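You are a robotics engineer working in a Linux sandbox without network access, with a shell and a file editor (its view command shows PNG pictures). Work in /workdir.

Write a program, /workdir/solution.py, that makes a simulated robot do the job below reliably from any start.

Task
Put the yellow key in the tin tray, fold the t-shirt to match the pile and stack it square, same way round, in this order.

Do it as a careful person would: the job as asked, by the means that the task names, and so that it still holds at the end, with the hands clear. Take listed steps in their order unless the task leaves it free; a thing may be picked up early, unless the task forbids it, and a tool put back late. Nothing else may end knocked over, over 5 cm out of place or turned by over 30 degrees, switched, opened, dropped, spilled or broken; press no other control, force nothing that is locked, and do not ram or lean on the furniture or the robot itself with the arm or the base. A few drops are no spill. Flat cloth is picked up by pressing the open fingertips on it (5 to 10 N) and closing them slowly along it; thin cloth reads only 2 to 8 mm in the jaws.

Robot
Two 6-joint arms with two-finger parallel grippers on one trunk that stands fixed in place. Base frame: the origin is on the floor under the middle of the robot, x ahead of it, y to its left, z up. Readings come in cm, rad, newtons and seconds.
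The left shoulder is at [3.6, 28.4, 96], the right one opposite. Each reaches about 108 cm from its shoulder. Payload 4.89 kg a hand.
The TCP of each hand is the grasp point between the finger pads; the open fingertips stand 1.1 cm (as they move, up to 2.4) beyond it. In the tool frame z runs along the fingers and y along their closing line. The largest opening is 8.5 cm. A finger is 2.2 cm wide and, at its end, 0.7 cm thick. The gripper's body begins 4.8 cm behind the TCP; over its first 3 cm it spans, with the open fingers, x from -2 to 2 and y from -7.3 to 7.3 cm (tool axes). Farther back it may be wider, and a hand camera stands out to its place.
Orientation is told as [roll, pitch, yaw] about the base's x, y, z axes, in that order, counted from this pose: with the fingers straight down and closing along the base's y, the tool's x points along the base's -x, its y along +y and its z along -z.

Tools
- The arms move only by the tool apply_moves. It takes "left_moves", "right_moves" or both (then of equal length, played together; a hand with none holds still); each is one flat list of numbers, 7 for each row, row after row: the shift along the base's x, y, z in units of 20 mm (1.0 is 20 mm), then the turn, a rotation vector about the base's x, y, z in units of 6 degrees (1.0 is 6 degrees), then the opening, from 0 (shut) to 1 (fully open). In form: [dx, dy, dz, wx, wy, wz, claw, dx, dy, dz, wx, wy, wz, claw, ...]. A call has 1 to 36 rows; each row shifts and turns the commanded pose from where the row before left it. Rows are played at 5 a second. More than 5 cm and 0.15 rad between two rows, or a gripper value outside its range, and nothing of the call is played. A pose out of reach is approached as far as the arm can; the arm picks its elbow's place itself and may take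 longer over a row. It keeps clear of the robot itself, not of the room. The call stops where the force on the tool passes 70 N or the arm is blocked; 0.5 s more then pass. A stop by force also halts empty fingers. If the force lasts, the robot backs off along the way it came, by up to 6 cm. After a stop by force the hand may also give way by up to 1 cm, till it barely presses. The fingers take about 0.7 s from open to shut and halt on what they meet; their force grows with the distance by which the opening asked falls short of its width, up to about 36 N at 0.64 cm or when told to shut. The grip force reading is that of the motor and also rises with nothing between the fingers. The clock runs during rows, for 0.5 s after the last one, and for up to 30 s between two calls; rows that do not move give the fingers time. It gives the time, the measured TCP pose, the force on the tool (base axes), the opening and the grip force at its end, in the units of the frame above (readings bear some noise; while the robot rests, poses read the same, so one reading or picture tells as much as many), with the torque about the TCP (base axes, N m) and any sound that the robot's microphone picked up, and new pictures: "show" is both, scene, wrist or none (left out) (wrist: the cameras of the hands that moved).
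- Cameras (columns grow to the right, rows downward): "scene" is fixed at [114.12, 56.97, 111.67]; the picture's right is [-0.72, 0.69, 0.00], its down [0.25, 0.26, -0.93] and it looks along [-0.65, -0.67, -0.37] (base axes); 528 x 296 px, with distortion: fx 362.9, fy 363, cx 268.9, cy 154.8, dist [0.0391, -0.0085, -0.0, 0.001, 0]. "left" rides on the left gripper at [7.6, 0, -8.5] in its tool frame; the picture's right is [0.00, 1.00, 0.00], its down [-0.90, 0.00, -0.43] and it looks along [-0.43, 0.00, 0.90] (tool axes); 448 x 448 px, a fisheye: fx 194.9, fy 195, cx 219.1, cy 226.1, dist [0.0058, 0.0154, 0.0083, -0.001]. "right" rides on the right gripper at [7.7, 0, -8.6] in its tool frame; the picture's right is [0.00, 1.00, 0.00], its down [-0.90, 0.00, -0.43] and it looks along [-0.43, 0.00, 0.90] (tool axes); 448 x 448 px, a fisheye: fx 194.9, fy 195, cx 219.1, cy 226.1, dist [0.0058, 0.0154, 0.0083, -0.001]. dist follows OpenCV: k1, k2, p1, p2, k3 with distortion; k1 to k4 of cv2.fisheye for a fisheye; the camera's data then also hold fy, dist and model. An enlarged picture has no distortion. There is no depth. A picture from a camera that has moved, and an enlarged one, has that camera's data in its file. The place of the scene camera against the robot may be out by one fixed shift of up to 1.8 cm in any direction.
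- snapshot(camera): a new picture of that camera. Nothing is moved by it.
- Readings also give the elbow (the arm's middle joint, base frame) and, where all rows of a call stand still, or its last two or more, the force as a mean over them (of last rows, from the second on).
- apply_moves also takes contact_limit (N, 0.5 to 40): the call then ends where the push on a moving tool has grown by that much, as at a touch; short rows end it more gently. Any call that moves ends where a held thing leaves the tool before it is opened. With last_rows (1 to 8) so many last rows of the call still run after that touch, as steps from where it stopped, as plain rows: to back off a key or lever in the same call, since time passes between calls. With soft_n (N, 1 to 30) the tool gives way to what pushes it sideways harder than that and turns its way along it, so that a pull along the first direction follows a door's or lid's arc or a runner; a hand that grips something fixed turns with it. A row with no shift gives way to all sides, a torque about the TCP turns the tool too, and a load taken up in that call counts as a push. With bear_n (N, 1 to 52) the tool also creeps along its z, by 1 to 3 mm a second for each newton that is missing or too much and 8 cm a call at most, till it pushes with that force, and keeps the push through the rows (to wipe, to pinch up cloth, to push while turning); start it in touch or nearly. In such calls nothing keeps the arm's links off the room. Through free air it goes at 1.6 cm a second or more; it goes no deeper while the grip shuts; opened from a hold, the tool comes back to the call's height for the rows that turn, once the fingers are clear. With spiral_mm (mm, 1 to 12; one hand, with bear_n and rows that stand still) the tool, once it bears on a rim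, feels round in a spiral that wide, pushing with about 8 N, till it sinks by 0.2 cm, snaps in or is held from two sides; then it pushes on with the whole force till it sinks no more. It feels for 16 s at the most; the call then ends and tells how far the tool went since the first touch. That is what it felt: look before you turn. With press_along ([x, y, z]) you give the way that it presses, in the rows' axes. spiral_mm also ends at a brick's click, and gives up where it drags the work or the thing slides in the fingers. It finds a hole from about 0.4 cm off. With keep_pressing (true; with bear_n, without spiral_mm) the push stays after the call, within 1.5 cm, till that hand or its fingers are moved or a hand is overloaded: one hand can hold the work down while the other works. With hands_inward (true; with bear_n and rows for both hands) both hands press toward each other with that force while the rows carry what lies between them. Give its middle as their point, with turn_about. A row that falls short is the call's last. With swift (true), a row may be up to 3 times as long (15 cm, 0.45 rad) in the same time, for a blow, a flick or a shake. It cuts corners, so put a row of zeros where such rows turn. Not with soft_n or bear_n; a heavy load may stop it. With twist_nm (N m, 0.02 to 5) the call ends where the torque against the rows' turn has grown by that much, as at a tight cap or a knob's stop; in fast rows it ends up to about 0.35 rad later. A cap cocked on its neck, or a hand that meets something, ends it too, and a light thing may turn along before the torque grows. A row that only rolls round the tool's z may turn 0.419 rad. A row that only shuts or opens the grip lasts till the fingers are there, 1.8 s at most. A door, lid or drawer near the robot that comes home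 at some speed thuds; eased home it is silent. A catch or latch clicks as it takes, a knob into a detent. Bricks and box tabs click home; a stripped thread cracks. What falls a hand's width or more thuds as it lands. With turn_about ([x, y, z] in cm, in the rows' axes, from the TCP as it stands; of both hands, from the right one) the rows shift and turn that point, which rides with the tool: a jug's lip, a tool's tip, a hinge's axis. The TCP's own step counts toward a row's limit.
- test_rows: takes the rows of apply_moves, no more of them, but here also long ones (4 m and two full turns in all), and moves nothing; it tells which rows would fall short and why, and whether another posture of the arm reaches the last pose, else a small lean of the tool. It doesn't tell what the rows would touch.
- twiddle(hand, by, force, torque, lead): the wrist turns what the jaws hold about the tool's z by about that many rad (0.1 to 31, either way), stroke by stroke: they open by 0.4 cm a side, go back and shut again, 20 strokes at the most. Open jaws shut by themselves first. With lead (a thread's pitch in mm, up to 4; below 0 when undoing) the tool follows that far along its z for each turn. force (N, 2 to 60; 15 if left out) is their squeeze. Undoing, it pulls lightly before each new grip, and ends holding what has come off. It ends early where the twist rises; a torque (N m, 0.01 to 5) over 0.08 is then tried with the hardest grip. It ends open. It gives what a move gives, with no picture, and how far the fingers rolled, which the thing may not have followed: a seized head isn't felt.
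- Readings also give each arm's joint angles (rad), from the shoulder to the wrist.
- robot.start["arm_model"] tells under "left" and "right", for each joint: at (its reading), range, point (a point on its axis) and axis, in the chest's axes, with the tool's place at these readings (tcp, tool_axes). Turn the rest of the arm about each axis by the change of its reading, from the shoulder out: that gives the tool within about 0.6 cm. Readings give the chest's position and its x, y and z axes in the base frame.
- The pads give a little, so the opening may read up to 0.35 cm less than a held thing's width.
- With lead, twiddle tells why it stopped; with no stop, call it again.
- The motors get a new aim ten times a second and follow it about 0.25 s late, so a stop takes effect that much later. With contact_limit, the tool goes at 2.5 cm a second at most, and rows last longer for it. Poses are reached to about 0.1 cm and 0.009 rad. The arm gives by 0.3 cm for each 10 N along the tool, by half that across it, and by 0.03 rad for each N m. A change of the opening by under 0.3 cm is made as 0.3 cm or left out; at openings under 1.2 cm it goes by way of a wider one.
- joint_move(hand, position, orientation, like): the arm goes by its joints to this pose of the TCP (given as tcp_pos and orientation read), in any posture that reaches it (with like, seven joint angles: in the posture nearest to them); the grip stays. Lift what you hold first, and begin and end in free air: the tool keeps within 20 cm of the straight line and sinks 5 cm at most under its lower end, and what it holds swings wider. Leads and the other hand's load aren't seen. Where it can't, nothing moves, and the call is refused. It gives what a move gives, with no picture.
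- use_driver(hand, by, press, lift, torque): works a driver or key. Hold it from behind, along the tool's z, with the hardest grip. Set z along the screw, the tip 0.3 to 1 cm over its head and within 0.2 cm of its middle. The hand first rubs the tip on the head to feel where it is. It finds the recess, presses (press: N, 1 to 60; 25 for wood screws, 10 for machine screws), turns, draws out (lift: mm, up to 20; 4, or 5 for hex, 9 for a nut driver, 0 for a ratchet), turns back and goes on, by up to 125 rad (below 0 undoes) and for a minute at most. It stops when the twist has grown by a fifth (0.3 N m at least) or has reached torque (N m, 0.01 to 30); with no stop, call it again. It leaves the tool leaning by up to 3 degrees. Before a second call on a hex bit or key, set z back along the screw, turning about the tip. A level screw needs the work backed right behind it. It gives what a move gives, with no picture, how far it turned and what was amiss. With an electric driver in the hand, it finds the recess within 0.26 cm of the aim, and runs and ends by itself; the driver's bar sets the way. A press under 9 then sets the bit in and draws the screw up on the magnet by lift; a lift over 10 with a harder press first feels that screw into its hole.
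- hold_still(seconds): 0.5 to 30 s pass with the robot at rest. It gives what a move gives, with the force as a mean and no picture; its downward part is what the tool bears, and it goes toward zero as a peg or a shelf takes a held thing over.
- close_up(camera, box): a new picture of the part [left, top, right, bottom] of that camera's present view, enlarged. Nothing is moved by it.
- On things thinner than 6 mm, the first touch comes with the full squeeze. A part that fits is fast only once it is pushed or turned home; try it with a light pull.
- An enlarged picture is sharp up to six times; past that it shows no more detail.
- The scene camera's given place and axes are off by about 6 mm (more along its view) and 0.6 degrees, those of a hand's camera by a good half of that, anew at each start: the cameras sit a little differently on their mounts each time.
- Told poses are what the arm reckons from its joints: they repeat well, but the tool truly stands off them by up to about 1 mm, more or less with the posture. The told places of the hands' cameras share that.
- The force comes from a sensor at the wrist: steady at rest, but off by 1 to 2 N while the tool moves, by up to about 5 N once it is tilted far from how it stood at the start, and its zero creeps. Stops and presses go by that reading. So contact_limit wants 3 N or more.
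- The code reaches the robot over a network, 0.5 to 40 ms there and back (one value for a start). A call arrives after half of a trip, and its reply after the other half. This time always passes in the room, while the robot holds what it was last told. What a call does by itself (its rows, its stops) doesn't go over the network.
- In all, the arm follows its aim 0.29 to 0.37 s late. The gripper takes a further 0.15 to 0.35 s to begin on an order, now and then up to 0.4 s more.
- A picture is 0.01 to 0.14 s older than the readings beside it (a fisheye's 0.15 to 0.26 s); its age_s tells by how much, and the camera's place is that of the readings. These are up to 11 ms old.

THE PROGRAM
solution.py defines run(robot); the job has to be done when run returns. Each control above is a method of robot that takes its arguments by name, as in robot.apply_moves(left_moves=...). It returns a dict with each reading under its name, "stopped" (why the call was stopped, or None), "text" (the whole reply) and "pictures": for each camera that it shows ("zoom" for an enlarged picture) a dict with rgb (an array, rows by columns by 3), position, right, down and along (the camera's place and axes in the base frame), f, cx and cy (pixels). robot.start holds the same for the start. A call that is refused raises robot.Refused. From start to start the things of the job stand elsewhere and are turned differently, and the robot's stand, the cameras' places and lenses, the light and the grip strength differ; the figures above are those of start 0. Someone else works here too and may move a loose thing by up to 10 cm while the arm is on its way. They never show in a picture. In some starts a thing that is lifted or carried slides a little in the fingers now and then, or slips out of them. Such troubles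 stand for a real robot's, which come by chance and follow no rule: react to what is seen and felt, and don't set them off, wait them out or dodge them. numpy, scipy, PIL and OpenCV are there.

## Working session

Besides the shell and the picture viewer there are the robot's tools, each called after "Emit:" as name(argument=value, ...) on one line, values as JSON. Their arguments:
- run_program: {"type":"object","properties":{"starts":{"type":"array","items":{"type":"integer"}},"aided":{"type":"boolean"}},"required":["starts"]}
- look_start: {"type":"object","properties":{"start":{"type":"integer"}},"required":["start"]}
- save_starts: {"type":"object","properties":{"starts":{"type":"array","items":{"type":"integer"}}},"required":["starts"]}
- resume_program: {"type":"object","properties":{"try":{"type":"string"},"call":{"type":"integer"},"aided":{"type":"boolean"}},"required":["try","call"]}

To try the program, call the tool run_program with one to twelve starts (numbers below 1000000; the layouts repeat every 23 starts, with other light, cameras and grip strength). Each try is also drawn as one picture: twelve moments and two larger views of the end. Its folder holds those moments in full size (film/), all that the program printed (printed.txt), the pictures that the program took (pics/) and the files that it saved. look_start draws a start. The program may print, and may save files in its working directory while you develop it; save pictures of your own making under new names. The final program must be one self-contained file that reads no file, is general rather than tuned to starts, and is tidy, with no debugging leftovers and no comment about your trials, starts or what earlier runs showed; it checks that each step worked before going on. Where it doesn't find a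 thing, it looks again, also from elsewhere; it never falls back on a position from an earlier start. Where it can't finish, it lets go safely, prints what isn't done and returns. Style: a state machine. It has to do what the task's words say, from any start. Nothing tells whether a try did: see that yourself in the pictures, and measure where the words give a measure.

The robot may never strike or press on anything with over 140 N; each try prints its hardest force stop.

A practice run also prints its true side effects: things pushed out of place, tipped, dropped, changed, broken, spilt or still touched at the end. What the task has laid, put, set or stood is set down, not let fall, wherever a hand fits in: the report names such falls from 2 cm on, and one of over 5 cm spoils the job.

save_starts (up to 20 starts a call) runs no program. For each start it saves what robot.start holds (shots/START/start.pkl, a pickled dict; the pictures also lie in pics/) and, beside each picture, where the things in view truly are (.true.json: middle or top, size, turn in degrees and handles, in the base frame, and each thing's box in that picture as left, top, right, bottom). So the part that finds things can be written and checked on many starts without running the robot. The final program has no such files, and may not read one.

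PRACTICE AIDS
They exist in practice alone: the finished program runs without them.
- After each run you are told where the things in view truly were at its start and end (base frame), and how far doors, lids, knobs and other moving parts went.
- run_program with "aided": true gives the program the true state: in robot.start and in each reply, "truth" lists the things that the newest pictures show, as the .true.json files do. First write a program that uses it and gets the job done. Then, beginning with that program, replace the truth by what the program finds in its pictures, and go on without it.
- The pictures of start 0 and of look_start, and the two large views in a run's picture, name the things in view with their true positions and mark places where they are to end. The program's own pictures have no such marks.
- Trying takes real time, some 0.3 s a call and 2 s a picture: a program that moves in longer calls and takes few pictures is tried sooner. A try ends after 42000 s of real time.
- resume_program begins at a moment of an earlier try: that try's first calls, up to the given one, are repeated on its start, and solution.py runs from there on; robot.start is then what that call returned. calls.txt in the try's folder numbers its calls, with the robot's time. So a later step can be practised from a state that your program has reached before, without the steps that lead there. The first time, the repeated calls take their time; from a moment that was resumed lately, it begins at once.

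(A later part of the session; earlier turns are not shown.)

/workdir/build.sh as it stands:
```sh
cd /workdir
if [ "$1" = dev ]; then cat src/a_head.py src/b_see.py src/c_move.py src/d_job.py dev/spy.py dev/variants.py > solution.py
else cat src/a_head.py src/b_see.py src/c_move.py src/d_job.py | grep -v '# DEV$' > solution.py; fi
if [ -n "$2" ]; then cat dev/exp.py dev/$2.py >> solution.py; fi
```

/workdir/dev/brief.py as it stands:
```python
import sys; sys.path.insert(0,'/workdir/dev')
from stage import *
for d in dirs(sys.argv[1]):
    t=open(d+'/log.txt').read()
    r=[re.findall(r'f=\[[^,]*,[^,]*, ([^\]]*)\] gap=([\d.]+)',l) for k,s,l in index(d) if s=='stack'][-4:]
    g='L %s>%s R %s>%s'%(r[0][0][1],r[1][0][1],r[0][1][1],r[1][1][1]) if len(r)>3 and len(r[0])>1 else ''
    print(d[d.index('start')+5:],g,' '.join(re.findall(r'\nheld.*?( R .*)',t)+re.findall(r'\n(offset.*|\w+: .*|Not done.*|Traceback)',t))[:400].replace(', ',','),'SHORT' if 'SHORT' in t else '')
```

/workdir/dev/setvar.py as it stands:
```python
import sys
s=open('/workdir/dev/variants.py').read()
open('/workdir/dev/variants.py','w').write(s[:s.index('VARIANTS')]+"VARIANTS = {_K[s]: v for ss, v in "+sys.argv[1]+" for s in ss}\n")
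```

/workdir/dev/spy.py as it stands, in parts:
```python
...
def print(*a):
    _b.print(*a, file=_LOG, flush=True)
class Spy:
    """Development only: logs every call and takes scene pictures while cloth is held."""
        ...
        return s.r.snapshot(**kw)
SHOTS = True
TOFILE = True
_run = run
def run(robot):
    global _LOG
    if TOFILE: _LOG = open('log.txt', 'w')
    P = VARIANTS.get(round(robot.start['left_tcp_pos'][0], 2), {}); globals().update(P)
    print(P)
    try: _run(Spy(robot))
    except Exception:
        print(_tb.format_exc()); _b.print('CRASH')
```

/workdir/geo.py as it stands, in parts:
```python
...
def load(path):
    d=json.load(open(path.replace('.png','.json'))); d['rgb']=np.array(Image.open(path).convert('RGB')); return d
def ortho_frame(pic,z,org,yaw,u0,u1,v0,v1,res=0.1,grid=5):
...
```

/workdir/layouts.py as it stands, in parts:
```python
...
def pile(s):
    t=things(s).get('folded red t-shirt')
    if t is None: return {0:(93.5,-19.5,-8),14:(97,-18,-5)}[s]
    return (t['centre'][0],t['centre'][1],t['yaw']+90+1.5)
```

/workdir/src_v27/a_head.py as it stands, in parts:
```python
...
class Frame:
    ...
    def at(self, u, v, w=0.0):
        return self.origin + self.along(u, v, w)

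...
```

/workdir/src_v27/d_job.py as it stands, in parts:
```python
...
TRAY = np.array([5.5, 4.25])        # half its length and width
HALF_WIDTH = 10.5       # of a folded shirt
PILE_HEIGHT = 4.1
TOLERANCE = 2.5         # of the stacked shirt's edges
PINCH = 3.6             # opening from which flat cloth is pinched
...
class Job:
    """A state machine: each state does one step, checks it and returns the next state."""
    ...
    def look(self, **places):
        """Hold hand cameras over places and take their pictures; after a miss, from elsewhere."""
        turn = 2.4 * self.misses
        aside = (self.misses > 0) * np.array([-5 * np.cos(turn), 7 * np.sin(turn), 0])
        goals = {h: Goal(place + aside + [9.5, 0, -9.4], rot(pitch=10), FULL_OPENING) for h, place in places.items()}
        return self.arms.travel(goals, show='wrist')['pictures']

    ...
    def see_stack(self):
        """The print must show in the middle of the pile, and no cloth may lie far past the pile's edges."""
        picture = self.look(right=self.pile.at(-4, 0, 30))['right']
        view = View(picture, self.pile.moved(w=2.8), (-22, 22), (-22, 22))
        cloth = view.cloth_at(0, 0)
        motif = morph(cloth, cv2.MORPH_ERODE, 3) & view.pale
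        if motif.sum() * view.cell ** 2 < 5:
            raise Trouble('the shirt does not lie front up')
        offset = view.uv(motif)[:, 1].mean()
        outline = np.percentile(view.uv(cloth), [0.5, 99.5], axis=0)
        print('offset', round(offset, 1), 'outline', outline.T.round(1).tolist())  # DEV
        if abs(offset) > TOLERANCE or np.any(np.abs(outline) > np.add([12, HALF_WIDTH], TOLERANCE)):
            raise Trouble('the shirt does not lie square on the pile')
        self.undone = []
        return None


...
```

View /workdir/view/a.png

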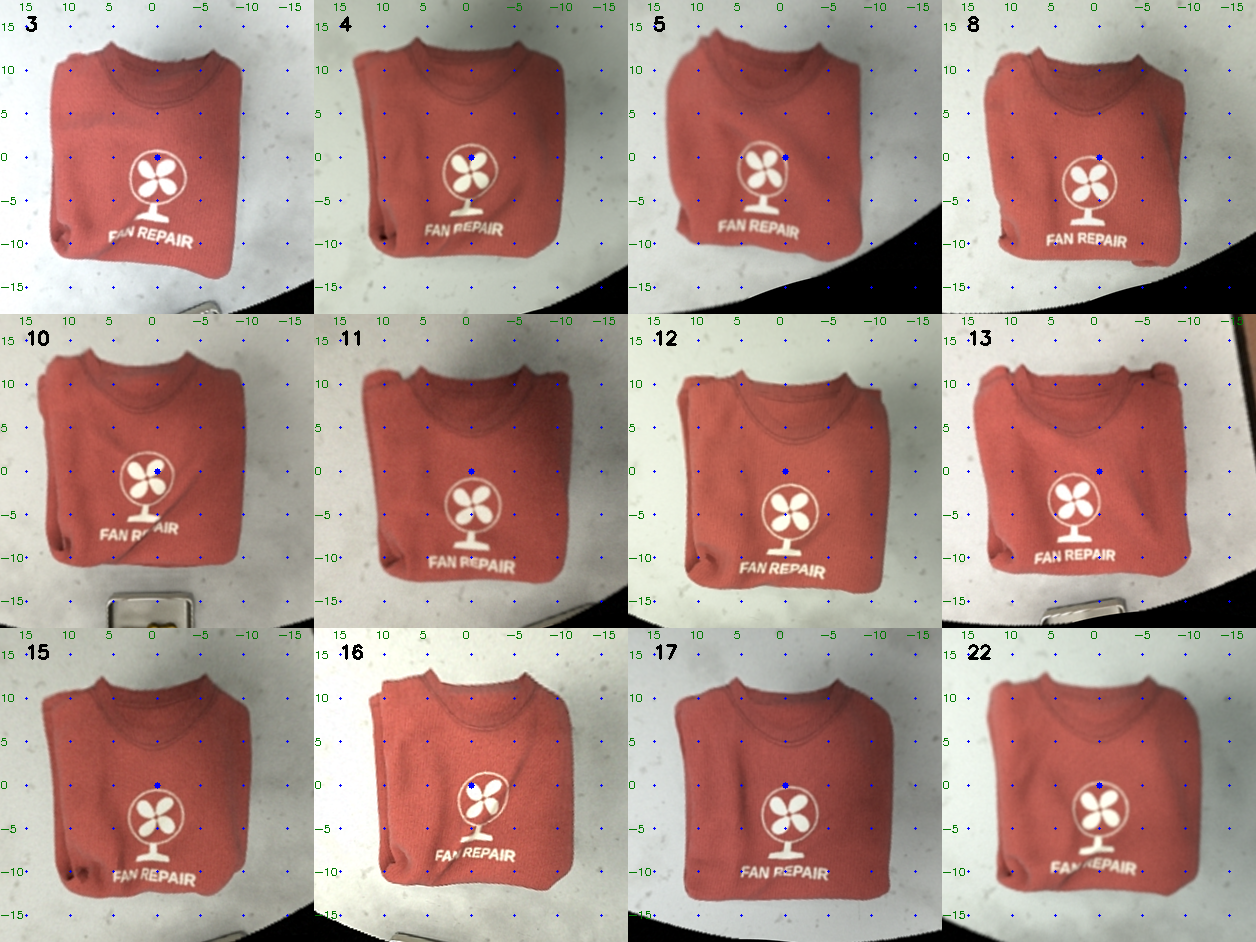

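```bash
cd /workdir; python3 - <<'E'
s=open('dev/spy.py').read()
s=s.replace("""    try: _run(Spy(robot))
""","""    try:
        _run(Spy(robot))
        if MEASURE:
            job = _JOBS[-1]; job.misses = 0
            print('STATE measure 0')
            for v in (11.5, -11.5, 0):
                job.look(right=job.pile.at(-4, v, 26 if v else 30))
                for t in job.arms.now.get('truth', []) if v == 0 else []:
                    print('TRUTH', t)
""").replace("SHOTS = True\n","""SHOTS = False
MEASURE = True
_JOBS = []
_init = Job.__init__
def _init2(self, robot):
    _init(self, robot); _JOBS.append(self)
Job.__init__ = _init2
""")
open('dev/spy.py','w').write(s)
s=open('src/d_job.py').read()
s=s.replace("HALF_WIDTH = 10.5       # of a folded shirt\n","HALF_WIDTH = 10.5       # of a folded shirt\nFOLDED = np.array([12.2, 10.7])     # half the length and width of a shirt on the pile\n")
s=s.replace("np.add([12, HALF_WIDTH], TOLERANCE)","FOLDED + TOLERANCE")
open('src/d_job.py','w').write(s)
E
python3 dev/setvar.py "[((0,1,2,6),dict(HALF_WIDTH=10.2,HANG=24.4,RELEASE=2.7)),((7,9,14,18),dict(HALF_WIDTH=10.2,HANG=24.4,RELEASE=3.4)),((19,20,21,13),dict(HALF_WIDTH=10.5,HANG=24.4,CAUGHT=2.2,RELEASE=2.7))]"; sh build.sh dev; python3 dev/mock2.py q 0 7 | tail -5
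```

```text
0 t 104 {'reachl': (0.1, 35), 'cam': (1.8, 25), 'j6': (85.2, 49), 'x': (35.4, 57), 'reachr': (0.6, 71), 'apart': (0.8, 88)} ['[ 37.3 -26.    0. ] [ -0. -40.  -6.]', '[37.3 26.   0. ] [0. 0. 4.]', 'start -11.0 height 24.4 end 8.4'] packet [71. 21.  4.]
7 t 105 {'reachl': (0.0, 35), 'cam': (7.5, 26), 'j6': (69.7, 49), 'x': (30.9, 57), 'reachr': (0.8, 80), 'apart': (1.1, 92)} ['[ 37.3 -26.    0. ] [ -0. -14.  -7.]', '[37.3 26.   0. ] [ 0.  0. -2.]', 'start -11.0 height 24.4 end 8.4'] packet [67. 28.  0.]
```

Emit:
run_program(starts=[0,1,2,6,7,9,14,18,19,20,21,13], aided=true)

```text
start 0: the program ran to its end; ended at 105 s after 46 calls; force stops 0; side effects: none; picture: runs/028_start0/film.png
truly, at the start (base frame, cm): yellow key middle [67.5, -15.9, 74.9], turned 66.0 degrees; key tray top [65.0, -27.0, 74.4], turned -90.0 degrees; red t-shirt middle [88.1, 22.0, 74.2], its own corners (two of the hem, then the upper outer ends) [[63.5, 2.0, 74.2], [60.9, 38.3, 74.3], [98.8, 50.3, 74.3], [102.8, -4.4, 74.3]], the middle of its top edge [110.4, 23.7, 74.2], 100% lying open; tin tray middle [65.0, -27.0, 75.1], turned -90.0 degrees
truly, at the end (base frame, cm): yellow key middle [64.9, -27.1, 75.3], turned 0.0 degrees; key tray top [65.0, -27.0, 74.4], turned -90.0 degrees; red t-shirt middle [66.0, 19.7, 75.3], its own corners (two of the hem, then the upper outer ends) [[61.3, 11.4, 77.1], [58.8, 24.7, 78.3], [73.3, 18.0, 77.0], [71.7, 25.8, 74.9]], the middle of its top edge [81.9, 22.3, 74.2], 29% lying open; folded red t-shirt middle [91.4, -22.3, 77.1], turned -92.0 degrees; folded red t-shirt middle [91.1, -23.4, 75.0], turned -95.0 degrees; tin tray middle [65.0, -27.0, 75.1], turned -90.0 degrees

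start 1: the program ran to its end; ended at 128 s after 59 calls; force stops 0; side effects: none; picture: runs/028_start1/film.png
truly, at the start (base frame, cm): yellow key middle [58.7, -4.5, 74.9], turned 12.0 degrees; key tray top [60.0, -22.0, 74.4], turned -90.0 degrees; red t-shirt middle [86.5, 21.0, 74.2], its own corners (two of the hem, then the upper outer ends) [[60.3, 3.1, 74.2], [60.8, 39.6, 74.3], [99.6, 48.2, 74.3], [98.8, -6.7, 74.3]], the middle of its top edge [108.9, 20.7, 74.2], 100% lying open; tin tray middle [60.0, -22.0, 75.1], turned -90.0 degrees; folded red t-shirt middle [84.7, -17.7, 77.1], turned -80.0 degrees; folded red t-shirt middle [85.0, -17.9, 75.0], turned -83.0 degrees
truly, at the end (base frame, cm): yellow key middle [60.0, -22.2, 75.3], turned -2.0 degrees; key tray top [60.0, -22.0, 74.4], turned -90.0 degrees; red t-shirt middle [83.7, -18.8, 79.6], its own corners (two of the hem, then the upper outer ends) [[91.8, -11.7, 78.7], [93.2, -23.1, 78.5], [85.4, -14.8, 78.2], [89.2, -24.3, 80.4]], the middle of its top edge [96.6, -17.1, 78.2], 27% lying open; folded red t-shirt middle [84.7, -17.7, 77.1], turned -80.0 degrees; folded red t-shirt middle [85.0, -17.9, 75.0], turned -83.0 degrees; tin tray middle [60.0, -22.0, 75.1], turned -90.0 degrees

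start 2: the program ran to its end; ended at 127 s after 59 calls; force stops 0; side effects: none; picture: runs/028_start2/film.png
truly, at the start (base frame, cm): yellow key middle [55.8, 2.7, 74.9], turned 175.0 degrees; key tray top [55.0, -17.0, 74.4], turned -90.0 degrees; red t-shirt middle [79.2, 31.9, 74.2], its own corners (two of the hem, then the upper outer ends) [[51.4, 16.6, 74.2], [55.4, 52.8, 74.3], [94.8, 57.8, 74.3], [88.8, 3.2, 74.3]], the middle of its top edge [101.5, 29.5, 74.2], 100% lying open; tin tray middle [55.0, -17.0, 75.1], turned -90.0 degrees; folded red t-shirt middle [81.7, -15.3, 77.1], turned -101.0 degrees; folded red t-shirt middle [81.3, -16.7, 75.0], turned -104.0 degrees
truly, at the end (base frame, cm): yellow key middle [54.6, -17.4, 75.3], turned 176.0 degrees; key tray top [55.0, -17.0, 74.4], turned -90.0 degrees; red t-shirt middle [80.7, -14.9, 79.6], its own corners (two of the hem, then the upper outer ends) [[92.6, -12.4, 78.6], [89.8, -17.9, 79.1], [85.3, -14.4, 79.2], [84.4, -20.2, 79.5]], the middle of its top edge [92.3, -19.6, 78.4], 25% lying open; folded red t-shirt middle [81.7, -15.3, 77.1], turned -101.0 degrees; folded red t-shirt middle [81.3, -16.7, 75.0], turned -104.0 degrees; tin tray middle [55.0, -17.0, 75.1], turned -90.0 degrees

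start 6: the program ran to its end; ended at 123 s after 59 calls; force stops 0; side effects: none; picture: runs/028_start6/film.png
truly, at the start (base frame, cm): yellow key middle [62.8, -4.1, 74.9], turned -139.0 degrees; key tray top [60.0, -17.0, 74.4], turned -90.0 degrees; red t-shirt middle [81.3, 33.8, 74.2], its own corners (two of the hem, then the upper outer ends) [[53.5, 18.4, 74.2], [57.4, 54.7, 74.3], [96.8, 59.7, 74.3], [91.0, 5.1, 74.3]], the middle of its top edge [103.6, 31.4, 74.2], 100% lying open; tin tray middle [60.0, -17.0, 75.1], turned -90.0 degrees; folded red t-shirt middle [87.3, -18.0, 77.1], turned -92.0 degrees
truly, at the end (base frame, cm): yellow key middle [59.7, -17.3, 75.3], turned 178.0 degrees; key tray top [60.0, -17.0, 74.4], turned -90.0 degrees; red t-shirt middle [86.3, -18.4, 79.3], its own corners (two of the hem, then the upper outer ends) [[98.9, -12.0, 78.3], [97.8, -26.7, 78.2], [87.8, -12.8, 78.2], [89.2, -23.2, 79.4]], the middle of its top edge [97.9, -21.5, 79.0], 27% lying open; folded red t-shirt middle [87.3, -18.0, 77.1], turned -92.0 degrees; folded red t-shirt middle [87.0, -19.1, 75.0], turned -95.0 degrees; tin tray middle [60.0, -17.0, 75.1], turned -90.0 degrees

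start 7: the program ran to its end; ended at 121 s after 59 calls; force stops 0; side effects: none; picture: runs/028_start7/film.png
truly, at the start (base frame, cm): yellow key middle [60.9, -5.4, 74.9], turned -78.0 degrees; key tray top [60.0, -22.0, 74.4], turned -90.0 degrees; red t-shirt middle [84.8, 27.8, 74.2], its own corners (two of the hem, then the upper outer ends) [[58.2, 10.6, 74.2], [59.5, 47.0, 74.3], [98.5, 54.8, 74.3], [96.5, 0.0, 74.3]], the middle of its top edge [107.2, 27.0, 74.2], 100% lying open; tin tray middle [60.0, -22.0, 75.1], turned -90.0 degrees; folded red t-shirt middle [81.8, -16.7, 77.1], turned -84.0 degrees; folded red t-shirt middle [82.1, -17.1, 75.0], turned -86.0 degrees
truly, at the end (base frame, cm): yellow key middle [59.9, -21.7, 75.3], turned 0.0 degrees; key tray top [60.0, -22.0, 74.4], turned -90.0 degrees; red t-shirt middle [81.9, -17.1, 79.3], its own corners (two of the hem, then the upper outer ends) [[91.1, -5.8, 78.7], [94.0, -25.3, 77.3], [85.5, -14.8, 78.2], [84.8, -20.5, 79.1]], the middle of its top edge [93.7, -15.6, 78.5], 30% lying open; folded red t-shirt middle [81.8, -16.7, 77.1], turned -84.0 degrees; folded red t-shirt middle [82.1, -17.1, 75.0], turned -86.0 degrees; tin tray middle [60.0, -22.0, 75.1], turned -90.0 degrees

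start 9: the program ran to its end; ended at 127 s after 59 calls; force stops 0; side effects: none; picture: runs/028_start9/film.png
truly, at the start (base frame, cm): yellow key middle [61.2, 6.1, 74.9], turned -34.0 degrees; key tray top [60.0, -17.0, 74.4], turned -90.0 degrees; red t-shirt middle [80.6, 33.4, 74.2], its own corners (two of the hem, then the upper outer ends) [[54.9, 14.8, 74.2], [54.4, 51.3, 74.3], [92.9, 61.0, 74.3], [93.7, 6.1, 74.3]], the middle of its top edge [103.0, 33.7, 74.2], 100% lying open; tin tray middle [60.0, -17.0, 75.1], turned -90.0 degrees; folded red t-shirt middle [86.9, -14.0, 77.1], turned -108.0 degrees; folded red t-shirt middle [86.5, -14.7, 75.0], turned -111.0 degrees
truly, at the end (base frame, cm): yellow key middle [59.7, -16.8, 75.3], turned 0.0 degrees; key tray top [60.0, -17.0, 74.4], turned -90.0 degrees; red t-shirt middle [86.5, -13.4, 79.4], its own corners (two of the hem, then the upper outer ends) [[99.6, -9.2, 78.7], [94.7, -22.9, 78.6], [86.6, -18.8, 79.6], [89.2, -18.6, 79.7]], the middle of its top edge [97.5, -18.0, 78.6], 28% lying open; folded red t-shirt middle [86.9, -14.0, 77.1], turned -108.0 degrees; folded red t-shirt middle [86.5, -14.7, 75.0], turned -111.0 degrees; tin tray middle [60.0, -17.0, 75.1], turned -90.0 degrees

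start 14: the program ran to its end; ended at 127 s after 59 calls; force stops 0; side effects: none; picture: runs/028_start14/film.png
truly, at the start (base frame, cm): yellow key middle [67.3, -0.2, 74.9], turned 131.0 degrees; key tray top [70.0, -17.0, 74.4], turned -90.0 degrees; red t-shirt middle [93.3, 34.6, 74.2], its own corners (two of the hem, then the upper outer ends) [[65.2, 19.8, 74.2], [69.9, 56.0, 74.3], [109.4, 60.2, 74.3], [102.4, 5.7, 74.3]], the middle of its top edge [115.5, 31.7, 74.2], 100% lying open; tin tray middle [70.0, -17.0, 75.1], turned -90.0 degrees
truly, at the end (base frame, cm): yellow key middle [70.0, -17.2, 75.3], turned 180.0 degrees; key tray top [70.0, -17.0, 74.4], turned -90.0 degrees; red t-shirt middle [92.5, -17.8, 79.3], its own corners (two of the hem, then the upper outer ends) [[102.6, -7.2, 78.9], [104.9, -19.9, 78.3], [90.4, -13.5, 78.2], [96.5, -20.7, 80.7]], the middle of its top edge [104.1, -16.4, 79.5], 28% lying open; folded red t-shirt middle [93.5, -16.5, 77.1], turned -73.0 degrees; folded red t-shirt middle [93.7, -16.7, 75.0], turned -76.0 degrees; tin tray middle [70.0, -17.0, 75.1], turned -90.0 degrees

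start 18: the program ran to its end; ended at 126 s after 59 calls; force stops 0; side effects: none; picture: runs/028_start18/film.png
truly, at the start (base frame, cm): yellow key middle [60.3, -18.5, 74.9], turned 97.0 degrees; key tray top [59.6, -29.1, 74.4], turned -141.0 degrees; red t-shirt middle [79.0, 18.0, 74.2], its own corners (two of the hem, then the upper outer ends) [[54.3, -1.8, 74.2], [51.9, 34.6, 74.3], [89.9, 46.2, 74.3], [93.4, -8.5, 74.3]], the middle of its top edge [101.4, 19.5, 74.2], 100% lying open; tin tray middle [59.6, -29.1, 75.1], turned -141.0 degrees; folded red t-shirt middle [90.1, -29.8, 77.1], turned -91.0 degrees; folded red t-shirt middle [89.8, -30.8, 75.0], turned -94.0 degrees
truly, at the end (base frame, cm): yellow key middle [59.6, -28.5, 75.3], turned 130.0 degrees; key tray top [59.6, -29.1, 74.4], turned -141.0 degrees; red t-shirt middle [88.7, -30.3, 79.3], its own corners (two of the hem, then the upper outer ends) [[99.1, -19.6, 78.7], [99.3, -37.8, 79.0], [91.7, -30.0, 78.2], [92.2, -33.9, 80.0]], the middle of its top edge [101.0, -29.7, 78.3], 31% lying open; folded red t-shirt middle [90.1, -29.8, 77.1], turned -91.0 degrees; folded red t-shirt middle [89.8, -30.8, 75.0], turned -94.0 degrees; switch carton middle [67.0, 77.0, 74.9], turned -96.0 degrees; tin tray middle [59.6, -29.1, 75.1], turned -141.0 degrees

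start 19: the program ran to its end; ended at 125 s after 59 calls; force stops 0; side effects: none; picture: runs/028_start19/film.png
truly, at the start (base frame, cm): yellow key middle [63.8, -14.2, 74.9], turned -135.0 degrees; key tray top [60.0, -27.0, 74.4], turned -90.0 degrees; red t-shirt middle [83.9, 25.5, 74.2], its own corners (two of the hem, then the upper outer ends) [[55.7, 11.0, 74.2], [60.7, 47.1, 74.3], [100.2, 50.9, 74.3], [92.7, -3.5, 74.3]], the middle of its top edge [106.1, 22.4, 74.2], 100% lying open; tin tray middle [60.0, -27.0, 75.1], turned -90.0 degrees; folded red t-shirt middle [87.5, -22.5, 77.1], turned -86.0 degrees; folded red t-shirt middle [87.5, -23.1, 75.0], turned -89.0 degrees
truly, at the end (base frame, cm): yellow key middle [59.8, -26.3, 75.3], turned -180.0 degrees; key tray top [60.0, -27.0, 74.4], turned -90.0 degrees; red t-shirt middle [87.0, -22.7, 79.3], its own corners (two of the hem, then the upper outer ends) [[97.1, -13.4, 78.6], [98.1, -26.6, 78.3], [90.1, -18.1, 78.3], [91.1, -26.9, 79.5]], the middle of its top edge [99.3, -22.4, 78.4], 28% lying open; folded red t-shirt middle [87.5, -22.5, 77.1], turned -86.0 degrees; folded red t-shirt middle [87.5, -23.1, 75.0], turned -89.0 degrees; tin tray middle [60.0, -27.0, 75.1], turned -90.0 degrees; switch carton middle [67.0, 82.0, 74.9], turned -96.0 degrees

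start 20: the program ran to its end; ended at 124 s after 59 calls; force stops 0; side effects: none; picture: runs/028_start20/film.png
truly, at the start (base frame, cm): yellow key middle [60.3, -4.4, 74.9], turned 10.0 degrees; key tray top [65.0, -27.0, 74.4], turned -90.0 degrees; red t-shirt middle [86.3, 26.0, 74.2], its own corners (two of the hem, then the upper outer ends) [[63.9, 3.5, 74.2], [57.5, 39.4, 74.3], [94.0, 55.3, 74.3], [103.6, 1.2, 74.3]], the middle of its top edge [108.3, 30.0, 74.2], 100% lying open; tin tray middle [65.0, -27.0, 75.1], turned -90.0 degrees; folded red t-shirt middle [88.0, -24.8, 77.1], turned -114.0 degrees; folded red t-shirt middle [87.5, -25.1, 75.0], turned -117.0 degrees
truly, at the end (base frame, cm): yellow key middle [65.0, -27.0, 75.3], turned -1.0 degrees; key tray top [65.0, -27.0, 74.4], turned -90.0 degrees; red t-shirt middle [87.7, -23.7, 79.6], its own corners (two of the hem, then the upper outer ends) [[100.6, -24.0, 79.0], [96.2, -31.1, 78.3], [88.3, -26.4, 79.5], [89.4, -28.3, 80.5]], the middle of its top edge [98.2, -29.5, 78.6], 27% lying open; folded red t-shirt middle [88.0, -24.8, 77.1], turned -114.0 degrees; folded red t-shirt middle [87.5, -25.1, 75.0], turned -117.0 degrees; tin tray middle [65.0, -27.0, 75.1], turned -90.0 degrees
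truly, parts that move: flat card box inner wall turns from 90 (shut) to 0 (open) degrees: -0 at the start, -0 to -0 on the way, -0 at the end

start 21: the program ran to its end; ended at 124 s after 59 calls; force stops 0; side effects: none; picture: runs/028_start21/film.png
truly, at the start (base frame, cm): yellow key middle [67.2, -3.7, 74.9], turned -78.0 degrees; key tray top [60.0, -27.0, 74.4], turned -90.0 degrees; red t-shirt middle [76.6, 23.6, 74.2], its own corners (two of the hem, then the upper outer ends) [[50.7, 5.3, 74.2], [50.6, 41.7, 74.3], [89.2, 51.1, 74.3], [89.4, -3.8, 74.3]], the middle of its top edge [99.0, 23.7, 74.2], 100% lying open; tin tray middle [60.0, -27.0, 75.1], turned -90.0 degrees; folded red t-shirt middle [90.8, -22.3, 77.1], turned -80.0 degrees; folded red t-shirt middle [91.0, -22.5, 75.0], turned -83.0 degrees
truly, at the end (base frame, cm): yellow key middle [59.5, -26.3, 75.3], turned -6.0 degrees; key tray top [60.0, -27.0, 74.4], turned -90.0 degrees; red t-shirt middle [90.5, -21.4, 79.3], its own corners (two of the hem, then the upper outer ends) [[99.1, -9.3, 77.9], [102.5, -25.1, 78.3], [92.0, -18.0, 78.3], [95.1, -24.4, 79.3]], the middle of its top edge [102.6, -19.4, 78.4], 30% lying open; folded red t-shirt middle [90.8, -22.3, 77.1], turned -80.0 degrees; folded red t-shirt middle [91.0, -22.5, 75.0], turned -83.0 degrees; switch carton middle [67.0, 82.0, 74.9], turned -96.0 degrees; tin tray middle [60.0, -27.0, 75.1], turned -90.0 degrees

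start 13: the program ran to its end; ended at 132 s after 59 calls; force stops 0; side effects: none; picture: runs/028_start13/film.png
truly, at the start (base frame, cm): yellow key middle [74.3, -2.8, 74.9], turned -87.0 degrees; key tray top [70.0, -27.0, 74.4], turned -90.0 degrees; red t-shirt middle [93.1, 25.1, 74.2], its own corners (two of the hem, then the upper outer ends) [[63.5, 13.7, 74.2], [72.3, 49.0, 74.3], [112.0, 48.6, 74.3], [98.7, -4.6, 74.3]], the middle of its top edge [114.8, 19.6, 74.2], 100% lying open; tin tray middle [70.0, -27.0, 75.1], turned -90.0 degrees; folded red t-shirt middle [92.1, -30.3, 77.1], turned -98.0 degrees; folded red t-shirt middle [91.7, -31.8, 75.0], turned -101.0 degrees
truly, at the end (base frame, cm): yellow key middle [69.9, -27.2, 75.3], turned 5.0 degrees; key tray top [70.0, -27.0, 74.4], turned -90.0 degrees; red t-shirt middle [90.2, -31.3, 79.2], its own corners (two of the hem, then the upper outer ends) [[102.2, -24.4, 79.1], [101.0, -41.6, 77.2], [89.5, -29.9, 78.2], [92.6, -35.6, 78.9]], the middle of its top edge [101.9, -33.6, 78.9], 30% lying open; folded red t-shirt middle [92.1, -30.3, 77.1], turned -98.0 degrees; folded red t-shirt middle [91.7, -31.8, 75.0], turned -101.0 degrees; tin tray middle [70.0, -27.0, 75.1], turned -90.0 degrees
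```

```bash
cd /workdir; python3 dev/brief.py 028; sed -n '/STATE see_strip/,$p' runs/028_start0/log.txt | cut -c1-260 | head -60
```

```text
0  fold_hem: the cloth is not where it should be see_strip: the shirt is not where it was see_strip: the shirt is not where it was see_strip: the shirt is not where it was see_strip: the shirt is not where it was see_strip: the shirt is not where it was Not done: fold the t-shirt,stack it square on the pile 
1   R 8.7 start -11.0 height 24.4 end 7.6 offset -0.3 outline [[-11.8,11.0],[-11.2,9.2]] 
2   R 10.8 start -11.0 height 24.4 end 8.6 offset -1.6 outline [[-11.8,11.4],[-9.2,9.4]] 
6   R 10.1 start -11.0 height 24.4 end 8.3 offset -1.5 outline [[-11.2,11.2],[-10.6,10.0]] 
7   R 9.6 start -11.0 height 24.4 end 8.0 offset -0.5 outline [[-10.6,11.6],[-11.2,11.4]] 
9   R 10.5 start -11.0 height 24.4 end 8.5 offset 0.2 outline [[-11.0,11.4],[-9.6,11.0]] 
13   R 9.1 start -9.75 height 25.65 end 7.6 offset -0.3 outline [[-11.4,10.4],[-11.4,9.4]] 
14   R 10.2 start -11.0 height 24.4 end 8.3 offset -1.4 outline [[-12.0,11.2],[-10.8,9.6]] 
18   R 9.6 start -9.75 height 25.65 end 8.0 offset -0.6 outline [[-11.4,10.8],[-11.4,11.2]] 
19   R 10.1 start -11.0 height 24.4 end 8.1 offset -0.8 outline [[-10.8,11.8],[-10.4,10.2]] 
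20   R 11.1 start -11.0 height 24.4 end 8.6 offset -0.3 outline [[-11.2,11.0],[-9.0,11.0]] 
21   R 10.4 start -11.0 height 24.4 end 8.2 offset 0.4 outline [[-10.4,11.6],[-10.0,11.6]] 
STATE see_strip 57.6
  #27 t=60.1 real=8 l [88.1, 19.5, 107.1] o=[0, -10, 0] f=[0.5, 0.1, -0.5] gap=8.5 gf=0.0   PIC
share 0.5
edges [-11.  -10.9 -10.3 -10.   -9.8  -9.8] [7.  7.3 7.7 8.4 8.8 9. ]
STATE fold_hem 60.1
  #28 t=63.9 real=22 l [64.4, 24.2, 78.0] o=[0, 0, -84] f=[0.6, 1.2, -0.5] gap=3.67 gf=0.0 | r [64.8, 10.7, 78.0] o=[0, 0, 97] f=[0.3, 0.4, 0.1] gap=3.57 gf=0.1   
  #29 t=65.3 real=59 l [64.5, 24.2, 77.0] o=[0, 0, -84] f=[0.0, 1.1, 2.7] gap=3.64 gf=0.1 STOP stopped in row 5 (left hand): the force on the tool changed by as much as was asked; the c  
  #30 t=66.8 real=66 r [64.8, 10.6, 76.8] o=[0, 0, 96] f=[-0.8, -0.7, 2.2] gap=3.57 gf=0.0 STOP stopped in row 5 (right hand): the force on the tool changed by as much as was asked; the   
  #31 t=69.4 real=175 l [66.3, 24.4, 77.1] o=[0, 1, -84] f=[-1.8, 0.4, 4.9] gap=0.35 gf=35.8 | r [66.5, 10.9, 76.9] o=[0, 0, 97] f=[-3.0, 0.1, 6.3] gap=0.38 gf=36.0   
  #32 t=74.5 real=248 l [59.3, 23.8, 94.2] o=[-1, -1, -84] f=[0.3, 0.9, -0.1] gap=0.35 gf=35.8 | r [60.9, 10.2, 94.1] o=[1, 0, 96] f=[-0.2, 0.5, -0.6] gap=0.35 gf=35.9   PIC
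fold_hem: the cloth is not where it should be
TROUBLE Trouble('the cloth is not where it should be')
  #33 t=75.4 real=43 l [61.2, 23.8, 94.2] o=[-1, 0, -84] f=[0.7, 0.6, -0.5] gap=0.35 gf=35.4 | r [62.6, 10.2, 94.1] o=[1, 0, 96] f=[-0.5, -0.1, -0.5] gap=0.35 gf=36.0   
  #34 t=82.7 real=522 l [61.1, 23.8, 78.6] o=[-1, 0, -84] f=[0.6, 1.1, 2.4] gap=0.35 gf=35.9 | r [62.6, 10.3, 78.4] o=[1, 0, 96] f=[-0.5, 0.2, 1.7] gap=0.35 gf=35.5 STOP stopped in row 17 (left hand): the force on the tool changed by as much as was asked; the 
  #35 t=84.2 real=90 l [61.1, 23.8, 78.6] o=[-1, 0, -84] f=[1.2, 0.2, 1.1] gap=3.43 gf=0.0 | r [62.7, 10.2, 78.3] o=[1, 0, 96] f=[-1.0, 0.4, 0.8] gap=3.36 gf=0.1   
  #36 t=85.5 real=51 l [59.1, 23.8, 90.5] o=[-1, 0, -84] f=[0.8, 0.5, 0.0] gap=3.43 gf=0.1 | r [60.7, 10.2, 90.4] o=[1, 0, 96] f=[-0.2, 0.2, -0.4] gap=3.36 gf=0.1   
STATE see_strip 85.5
  #37 t=89.0 real=15 l [93.1, 25.4, 107.0] o=[0, -10, 0] f=[0.3, 0.4, -1.2] gap=8.5 gf=0.1   PIC
share 0.06
see_strip: the shirt is not where it was
TROUBLE Trouble('the shirt is not where it was')
STATE see_strip 89.0
  #38 t=90.9 real=6 l [88.9, 13.8, 107.0] o=[0, -10, 0] f=[-0.2, 1.0, -1.0] gap=8.5 gf=0.0   PIC
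share 0.38
see_strip: the shirt is not where it was
TROUBLE Trouble('the shirt is not where it was')
STATE see_strip 90.9
  #39 t=92.9 real=6 l [86.3, 26.3, 107.0] o=[0, -10, 0] f=[0.3, 0.6, -0.9] gap=8.5 gf=0.1   PIC
share 0.22
see_strip: the shirt is not where it was
TROUBLE Trouble('the shirt is not where it was')
STATE see_strip 92.9
  #40 t=94.8 real=6 l [94.1, 19.7, 107.0] o=[-4, -14, 1] f=[0.3, 1.3, -0.8] gap=8.5 gf=0.1   PIC
share 0.06
see_strip: the shirt is not where it was
TROUBLE Trouble('the shirt is not where it was')
STATE see_strip 94.8
  #41 t=96.6 real=6 l [85.1, 17.0, 107.1] o=[0, -10, 0] f=[0.8, 0.6, -1.2] gap=8.5 gf=0.1   PIC
share 0.38
see_strip: the shirt is not where it was
TROUBLE Trouble('the shirt is not where it was')
Not done: fold the t-shirt, stack it square on the pile
STATE measure 0
  #42 t=100.4 real=11 r [95.4, -11.8, 96.4] o=[4, -14, -1] f=[-1.2, 0.7, 0.8] gap=8.5 gf=0.1   PIC
  #43 t=102.7 real=9 r [95.5, -34.6, 96.5] o=[0, -10, 0] f=[-0.7, 0.3, 0.2] gap=8.5 gf=0.1   PIC
  #44 t=104.5 real=7 r [95.4, -23.0, 100.5] o=[0, -14, 0] f=[-0.8, -0.4, 0.4] gap=8.5 gf=0.1   PIC
TRUTH {'name': 'yellow key', 'centre': [64.9, -27.1, 75.3], 'size': [2.0, 7.8, 1.7], 'yaw': 0.0, 'tilt': 3, 'foot_top_z': [74.3, 76.4]}
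TRUTH {'name': 'key tray', 'top': [65.0, -27.0, 74.4], 'size': [10.4, 7.9], 'yaw': -90.0}
TRUTH {'name': 'red t-shirt', 'centre': [66.0, 19.7, 75.3], 'corners': [[82.3, 12.8, 74.4], [80.2, 31.7, 74.8], [54.1, 27.1, 75.1], [57.2, 9.1, 75.2]], 'top_z': 80.1, 'own_corners': [[61.3, 11.4, 77.1], [58.8, 24.7, 78.3], [73.3, 18.0, 77.0], [71.7, 25.8, 74.9
TRUTH {'name': 'folded red t-shirt', 'centre': [91.4, -22.3, 77.1], 'size': [21.5, 24.4, 2.1], 'yaw': -92.0, 'tilt': 0, 'foot_top_z': [76.1, 78.1]}
TRUTH {'name': 'folded red t-shirt', 'centre': [91.1, -23.4, 75.0], 'size': [21.5, 24.4, 2.1], 'yaw': -95.0, 'tilt': 0, 'foot_top_z': [73.8, 76.2]}
TRUTH {'name': 'tin tray', 'centre': [65.0, -27.0, 75.1], 'size': [11.0, 8.5, 2.2], 'yaw': -90.0, 'tilt': 0, 'foot_top_z': [74.0, 76.2]}
```

View /workdir/runs/028_start0/film.png

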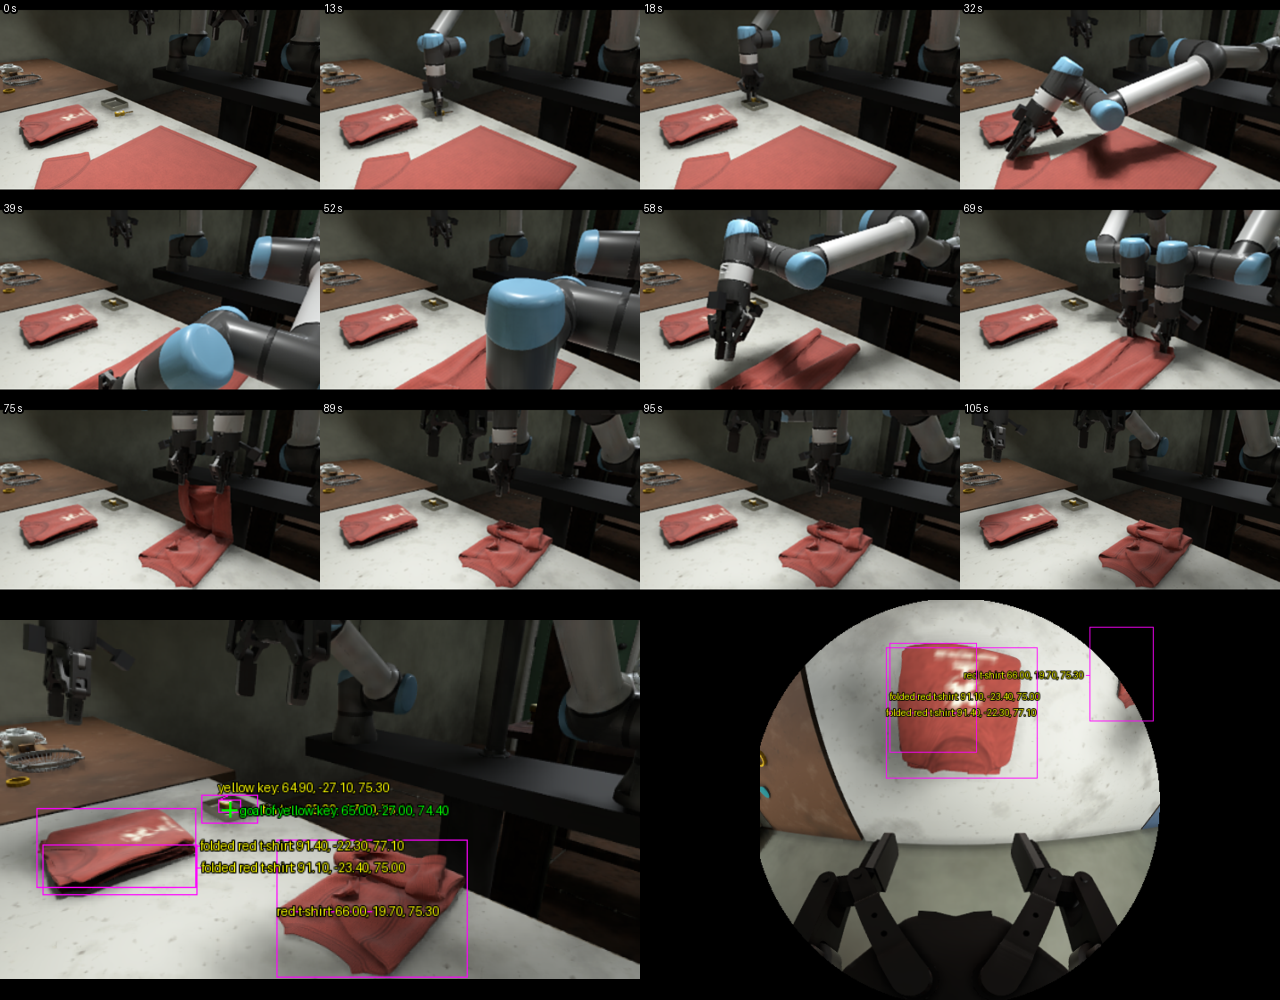

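```bash
cd /workdir; sed -n '/STATE see_shirt/,/STATE see_strip/p' runs/028_start0/log.txt | cut -c1-220; ls runs/028_start0/pics | grep png | tr '\n' ' '; cat geo.py | head -60
```

```text
STATE see_shirt 24.7
  #12 t=27.1 real=5 r [56.0, -32.0, 100.4] o=[0, 0, 0] f=[-0.3, -0.4, -0.3] gap=8.5 gf=0.0   
  #13 t=29.2 real=5 l [88.0, 20.8, 107.0] o=[0, -10, 0] f=[0.7, 1.1, -0.1] gap=8.5 gf=0.1   PIC
share 0.59
STATE fold_right 29.2
spot [ 37.3 -26.    0. ] [  0. -40. -15.]
  #14 t=31.9 real=7 l [99.8, -3.6, 77.7] o=[0, -40, -15] f=[-0.4, 0.3, -0.1] gap=3.64 gf=0.1   
  #15 t=33.3 real=29 l [99.8, -3.6, 76.7] o=[0, -40, -15] f=[-1.2, 0.6, 1.2] gap=3.67 gf=0.6 STOP stopped in row 4 (left hand): the force on the tool changed by as much as was asked; the c  
  #16 t=36.0 real=154 l [99.6, -1.9, 76.8] o=[0, -40, -15] f=[-0.3, -0.6, 4.1] gap=0.32 gf=7.8   
  #17 t=39.5 real=199 l [100.2, 26.0, 77.4] o=[-42, -4, 5] f=[-2.0, 2.2, 0.0] gap=0.32 gf=7.1   
  #18 t=41.2 real=80 l [99.8, 30.5, 77.8] o=[-42, -4, 5] f=[-1.3, 1.5, -1.5] gap=2.24 gf=0.0   
  #19 t=42.2 real=12 l [97.9, 30.5, 84.7] o=[-42, -4, 5] f=[-1.3, 1.9, -0.9] gap=2.24 gf=0.1   
STATE see_half 42.2
  #20 t=44.7 real=8 l [87.9, 20.3, 107.1] o=[0, -10, 0] f=[0.1, 1.0, -0.2] gap=8.5 gf=0.0   PIC
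share 0.73
right edge [-10.   -9.8  -9.4  -9.2  -9.2  -9.1]
STATE fold_left 44.7
spot [37.3 26.   0. ] [0. 0. 3.]
  #21 t=47.4 real=8 l [97.7, 46.6, 78.2] o=[0, 0, 3] f=[0.3, 1.5, 0.6] gap=3.64 gf=0.1   
  #22 t=49.1 real=43 l [97.7, 46.6, 76.7] o=[0, 0, 3] f=[0.1, 1.1, 1.3] gap=3.64 gf=0.8 STOP stopped in row 6 (left hand): the force on the tool changed by as much as was asked; the c  
  #23 t=51.8 real=130 l [97.9, 44.9, 76.7] o=[0, 0, 3] f=[-0.8, 3.2, 5.3] gap=0.28 gf=35.6   
  #24 t=54.9 real=204 l [99.9, 18.9, 78.0] o=[13, -29, 11] f=[0.8, -0.1, 0.6] gap=0.28 gf=35.6   
  #25 t=56.5 real=66 l [100.1, 14.4, 78.3] o=[13, -29, 11] f=[0.7, 1.1, 0.7] gap=2.2 gf=0.1   
  #26 t=57.6 real=14 l [98.1, 14.5, 85.2] o=[13, -29, 11] f=[0.3, -0.1, -0.2] gap=2.2 gf=0.0   
STATE see_strip 57.6
000_left.png 000_right.png 000_scene.png 002_left.png 002_right.png 003_right.png 010_right.png 015_right.png 018_left.png 027_left.png 037_left.png 045_left.png 045_right.png 052_left.png 054_left.png 055_left.png 056_left.png 058_left.png 059_right.png 061_right.png 062_right.png import numpy as np, cv2
def project(pic, P):
    P=np.asarray(P,float); d=P-np.asarray(pic['position'])
    x=d@np.asarray(pic['right']); y=d@np.asarray(pic['down']); z=d@np.asarray(pic['along'])
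    m=pic.get('model'); k=pic.get('dist'); fy=pic.get('fy',pic['f'])
    if m=='fisheye':
        r=np.hypot(x,y)+1e-9; th=np.arctan2(r,z); t2=th*th
        td=th*(1+t2*(k[0]+t2*(k[1]+t2*(k[2]+t2*k[3]))))
        u=x/r*td; v=y/r*td
    else:
        z=np.where(z>1e-3,z,1e-3)
        u=x/z; v=y/z
        if k is not None and m=='radial':
            r2=np.minimum(u*u+v*v,3); g=1+r2*(k[0]+r2*(k[1]+r2*k[4]))
            u,v=u*g+2*k[2]*u*v+k[3]*(r2+2*u*u), v*g+k[2]*(r2+2*v*v)+2*k[3]*u*v
    return np.stack([pic['f']*u+pic['cx'], fy*v+pic['cy']],-1)
def ortho(pic,z,x0=35,x1=130,y0=-60,y1=80,res=0.2):
    xs=np.arange(x1,x0,-res); ys=np.arange(y1,y0,-res)
    X,Y=np.meshgrid(xs,ys,indexing='ij')
    uv=project(pic,np.stack([X,Y,np.full_like(X,z)],-1)).astype(np.float32)
    return cv2.remap(pic['rgb'],uv[...,0],uv[...,1],cv2.INTER_CUBIC)
import json
from PIL import Image
def load(path):
    d=json.load(open(path.replace('.png','.json'))); d['rgb']=np.array(Image.open(path).convert('RGB')); return d
def ortho_frame(pic,z,org,yaw,u0,u1,v0,v1,res=0.1,grid=5):
    us=np.arange(u1,u0,-res); vs=np.arange(v1,v0,-res)
    U,V=np.meshgrid(us,vs,indexing='ij'); c,s=np.cos(np.radians(yaw)),np.sin(np.radians(yaw))
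    uv=project(pic,np.stack([org[0]+U*c-V*s,org[1]+U*s+V*c,np.full_like(U,z)],-1)).astype(np.float32)
    im=cv2.remap(pic['rgb'],uv[...,0],uv[...,1],cv2.INTER_CUBIC)
    if grid:
        for u in np.arange(np.ceil(u0/grid)*grid,u1,grid):
            for v in np.arange(np.ceil(v0/grid)*grid,v1,grid):
                cv2.circle(im,(int(round((v1-v)/res)),int(round((u1-u)/res))),1 if (u or v) else 3,(0,0,255),-1)
            cv2.putText(im,str(int(u)),(0,int((u1-u)/res)+4),0,0.35,(0,120,0),1)
        for v in np.arange(np.ceil(v0/grid)*grid,v1,grid):
            cv2.putText(im,str(int(v)),(int((v1-v)/res)-8,10),0,0.35,(0,120,0),1)
    return im
```

```bash
cd /workdir; python3 - <<'E'
from geo import *
d='runs/028_start0/pics/'
ims=[np.ascontiguousarray(ortho_frame(load(d+f),74.5,(62.2,20.15),4,-8,56,-30,30,0.15)) for f in ('018_left.png','027_left.png','037_left.png')]
ims2=[np.ascontiguousarray(ortho_frame(load(d+f),74.5,(40,17),4,-8,56,-30,30,0.15)) for f in ('045_left.png','045_right.png','052_left.png')]
Image.fromarray(np.vstack([np.hstack(ims),np.hstack(ims2)])).save('view/a.png')
E
```

```text
(no output)
```

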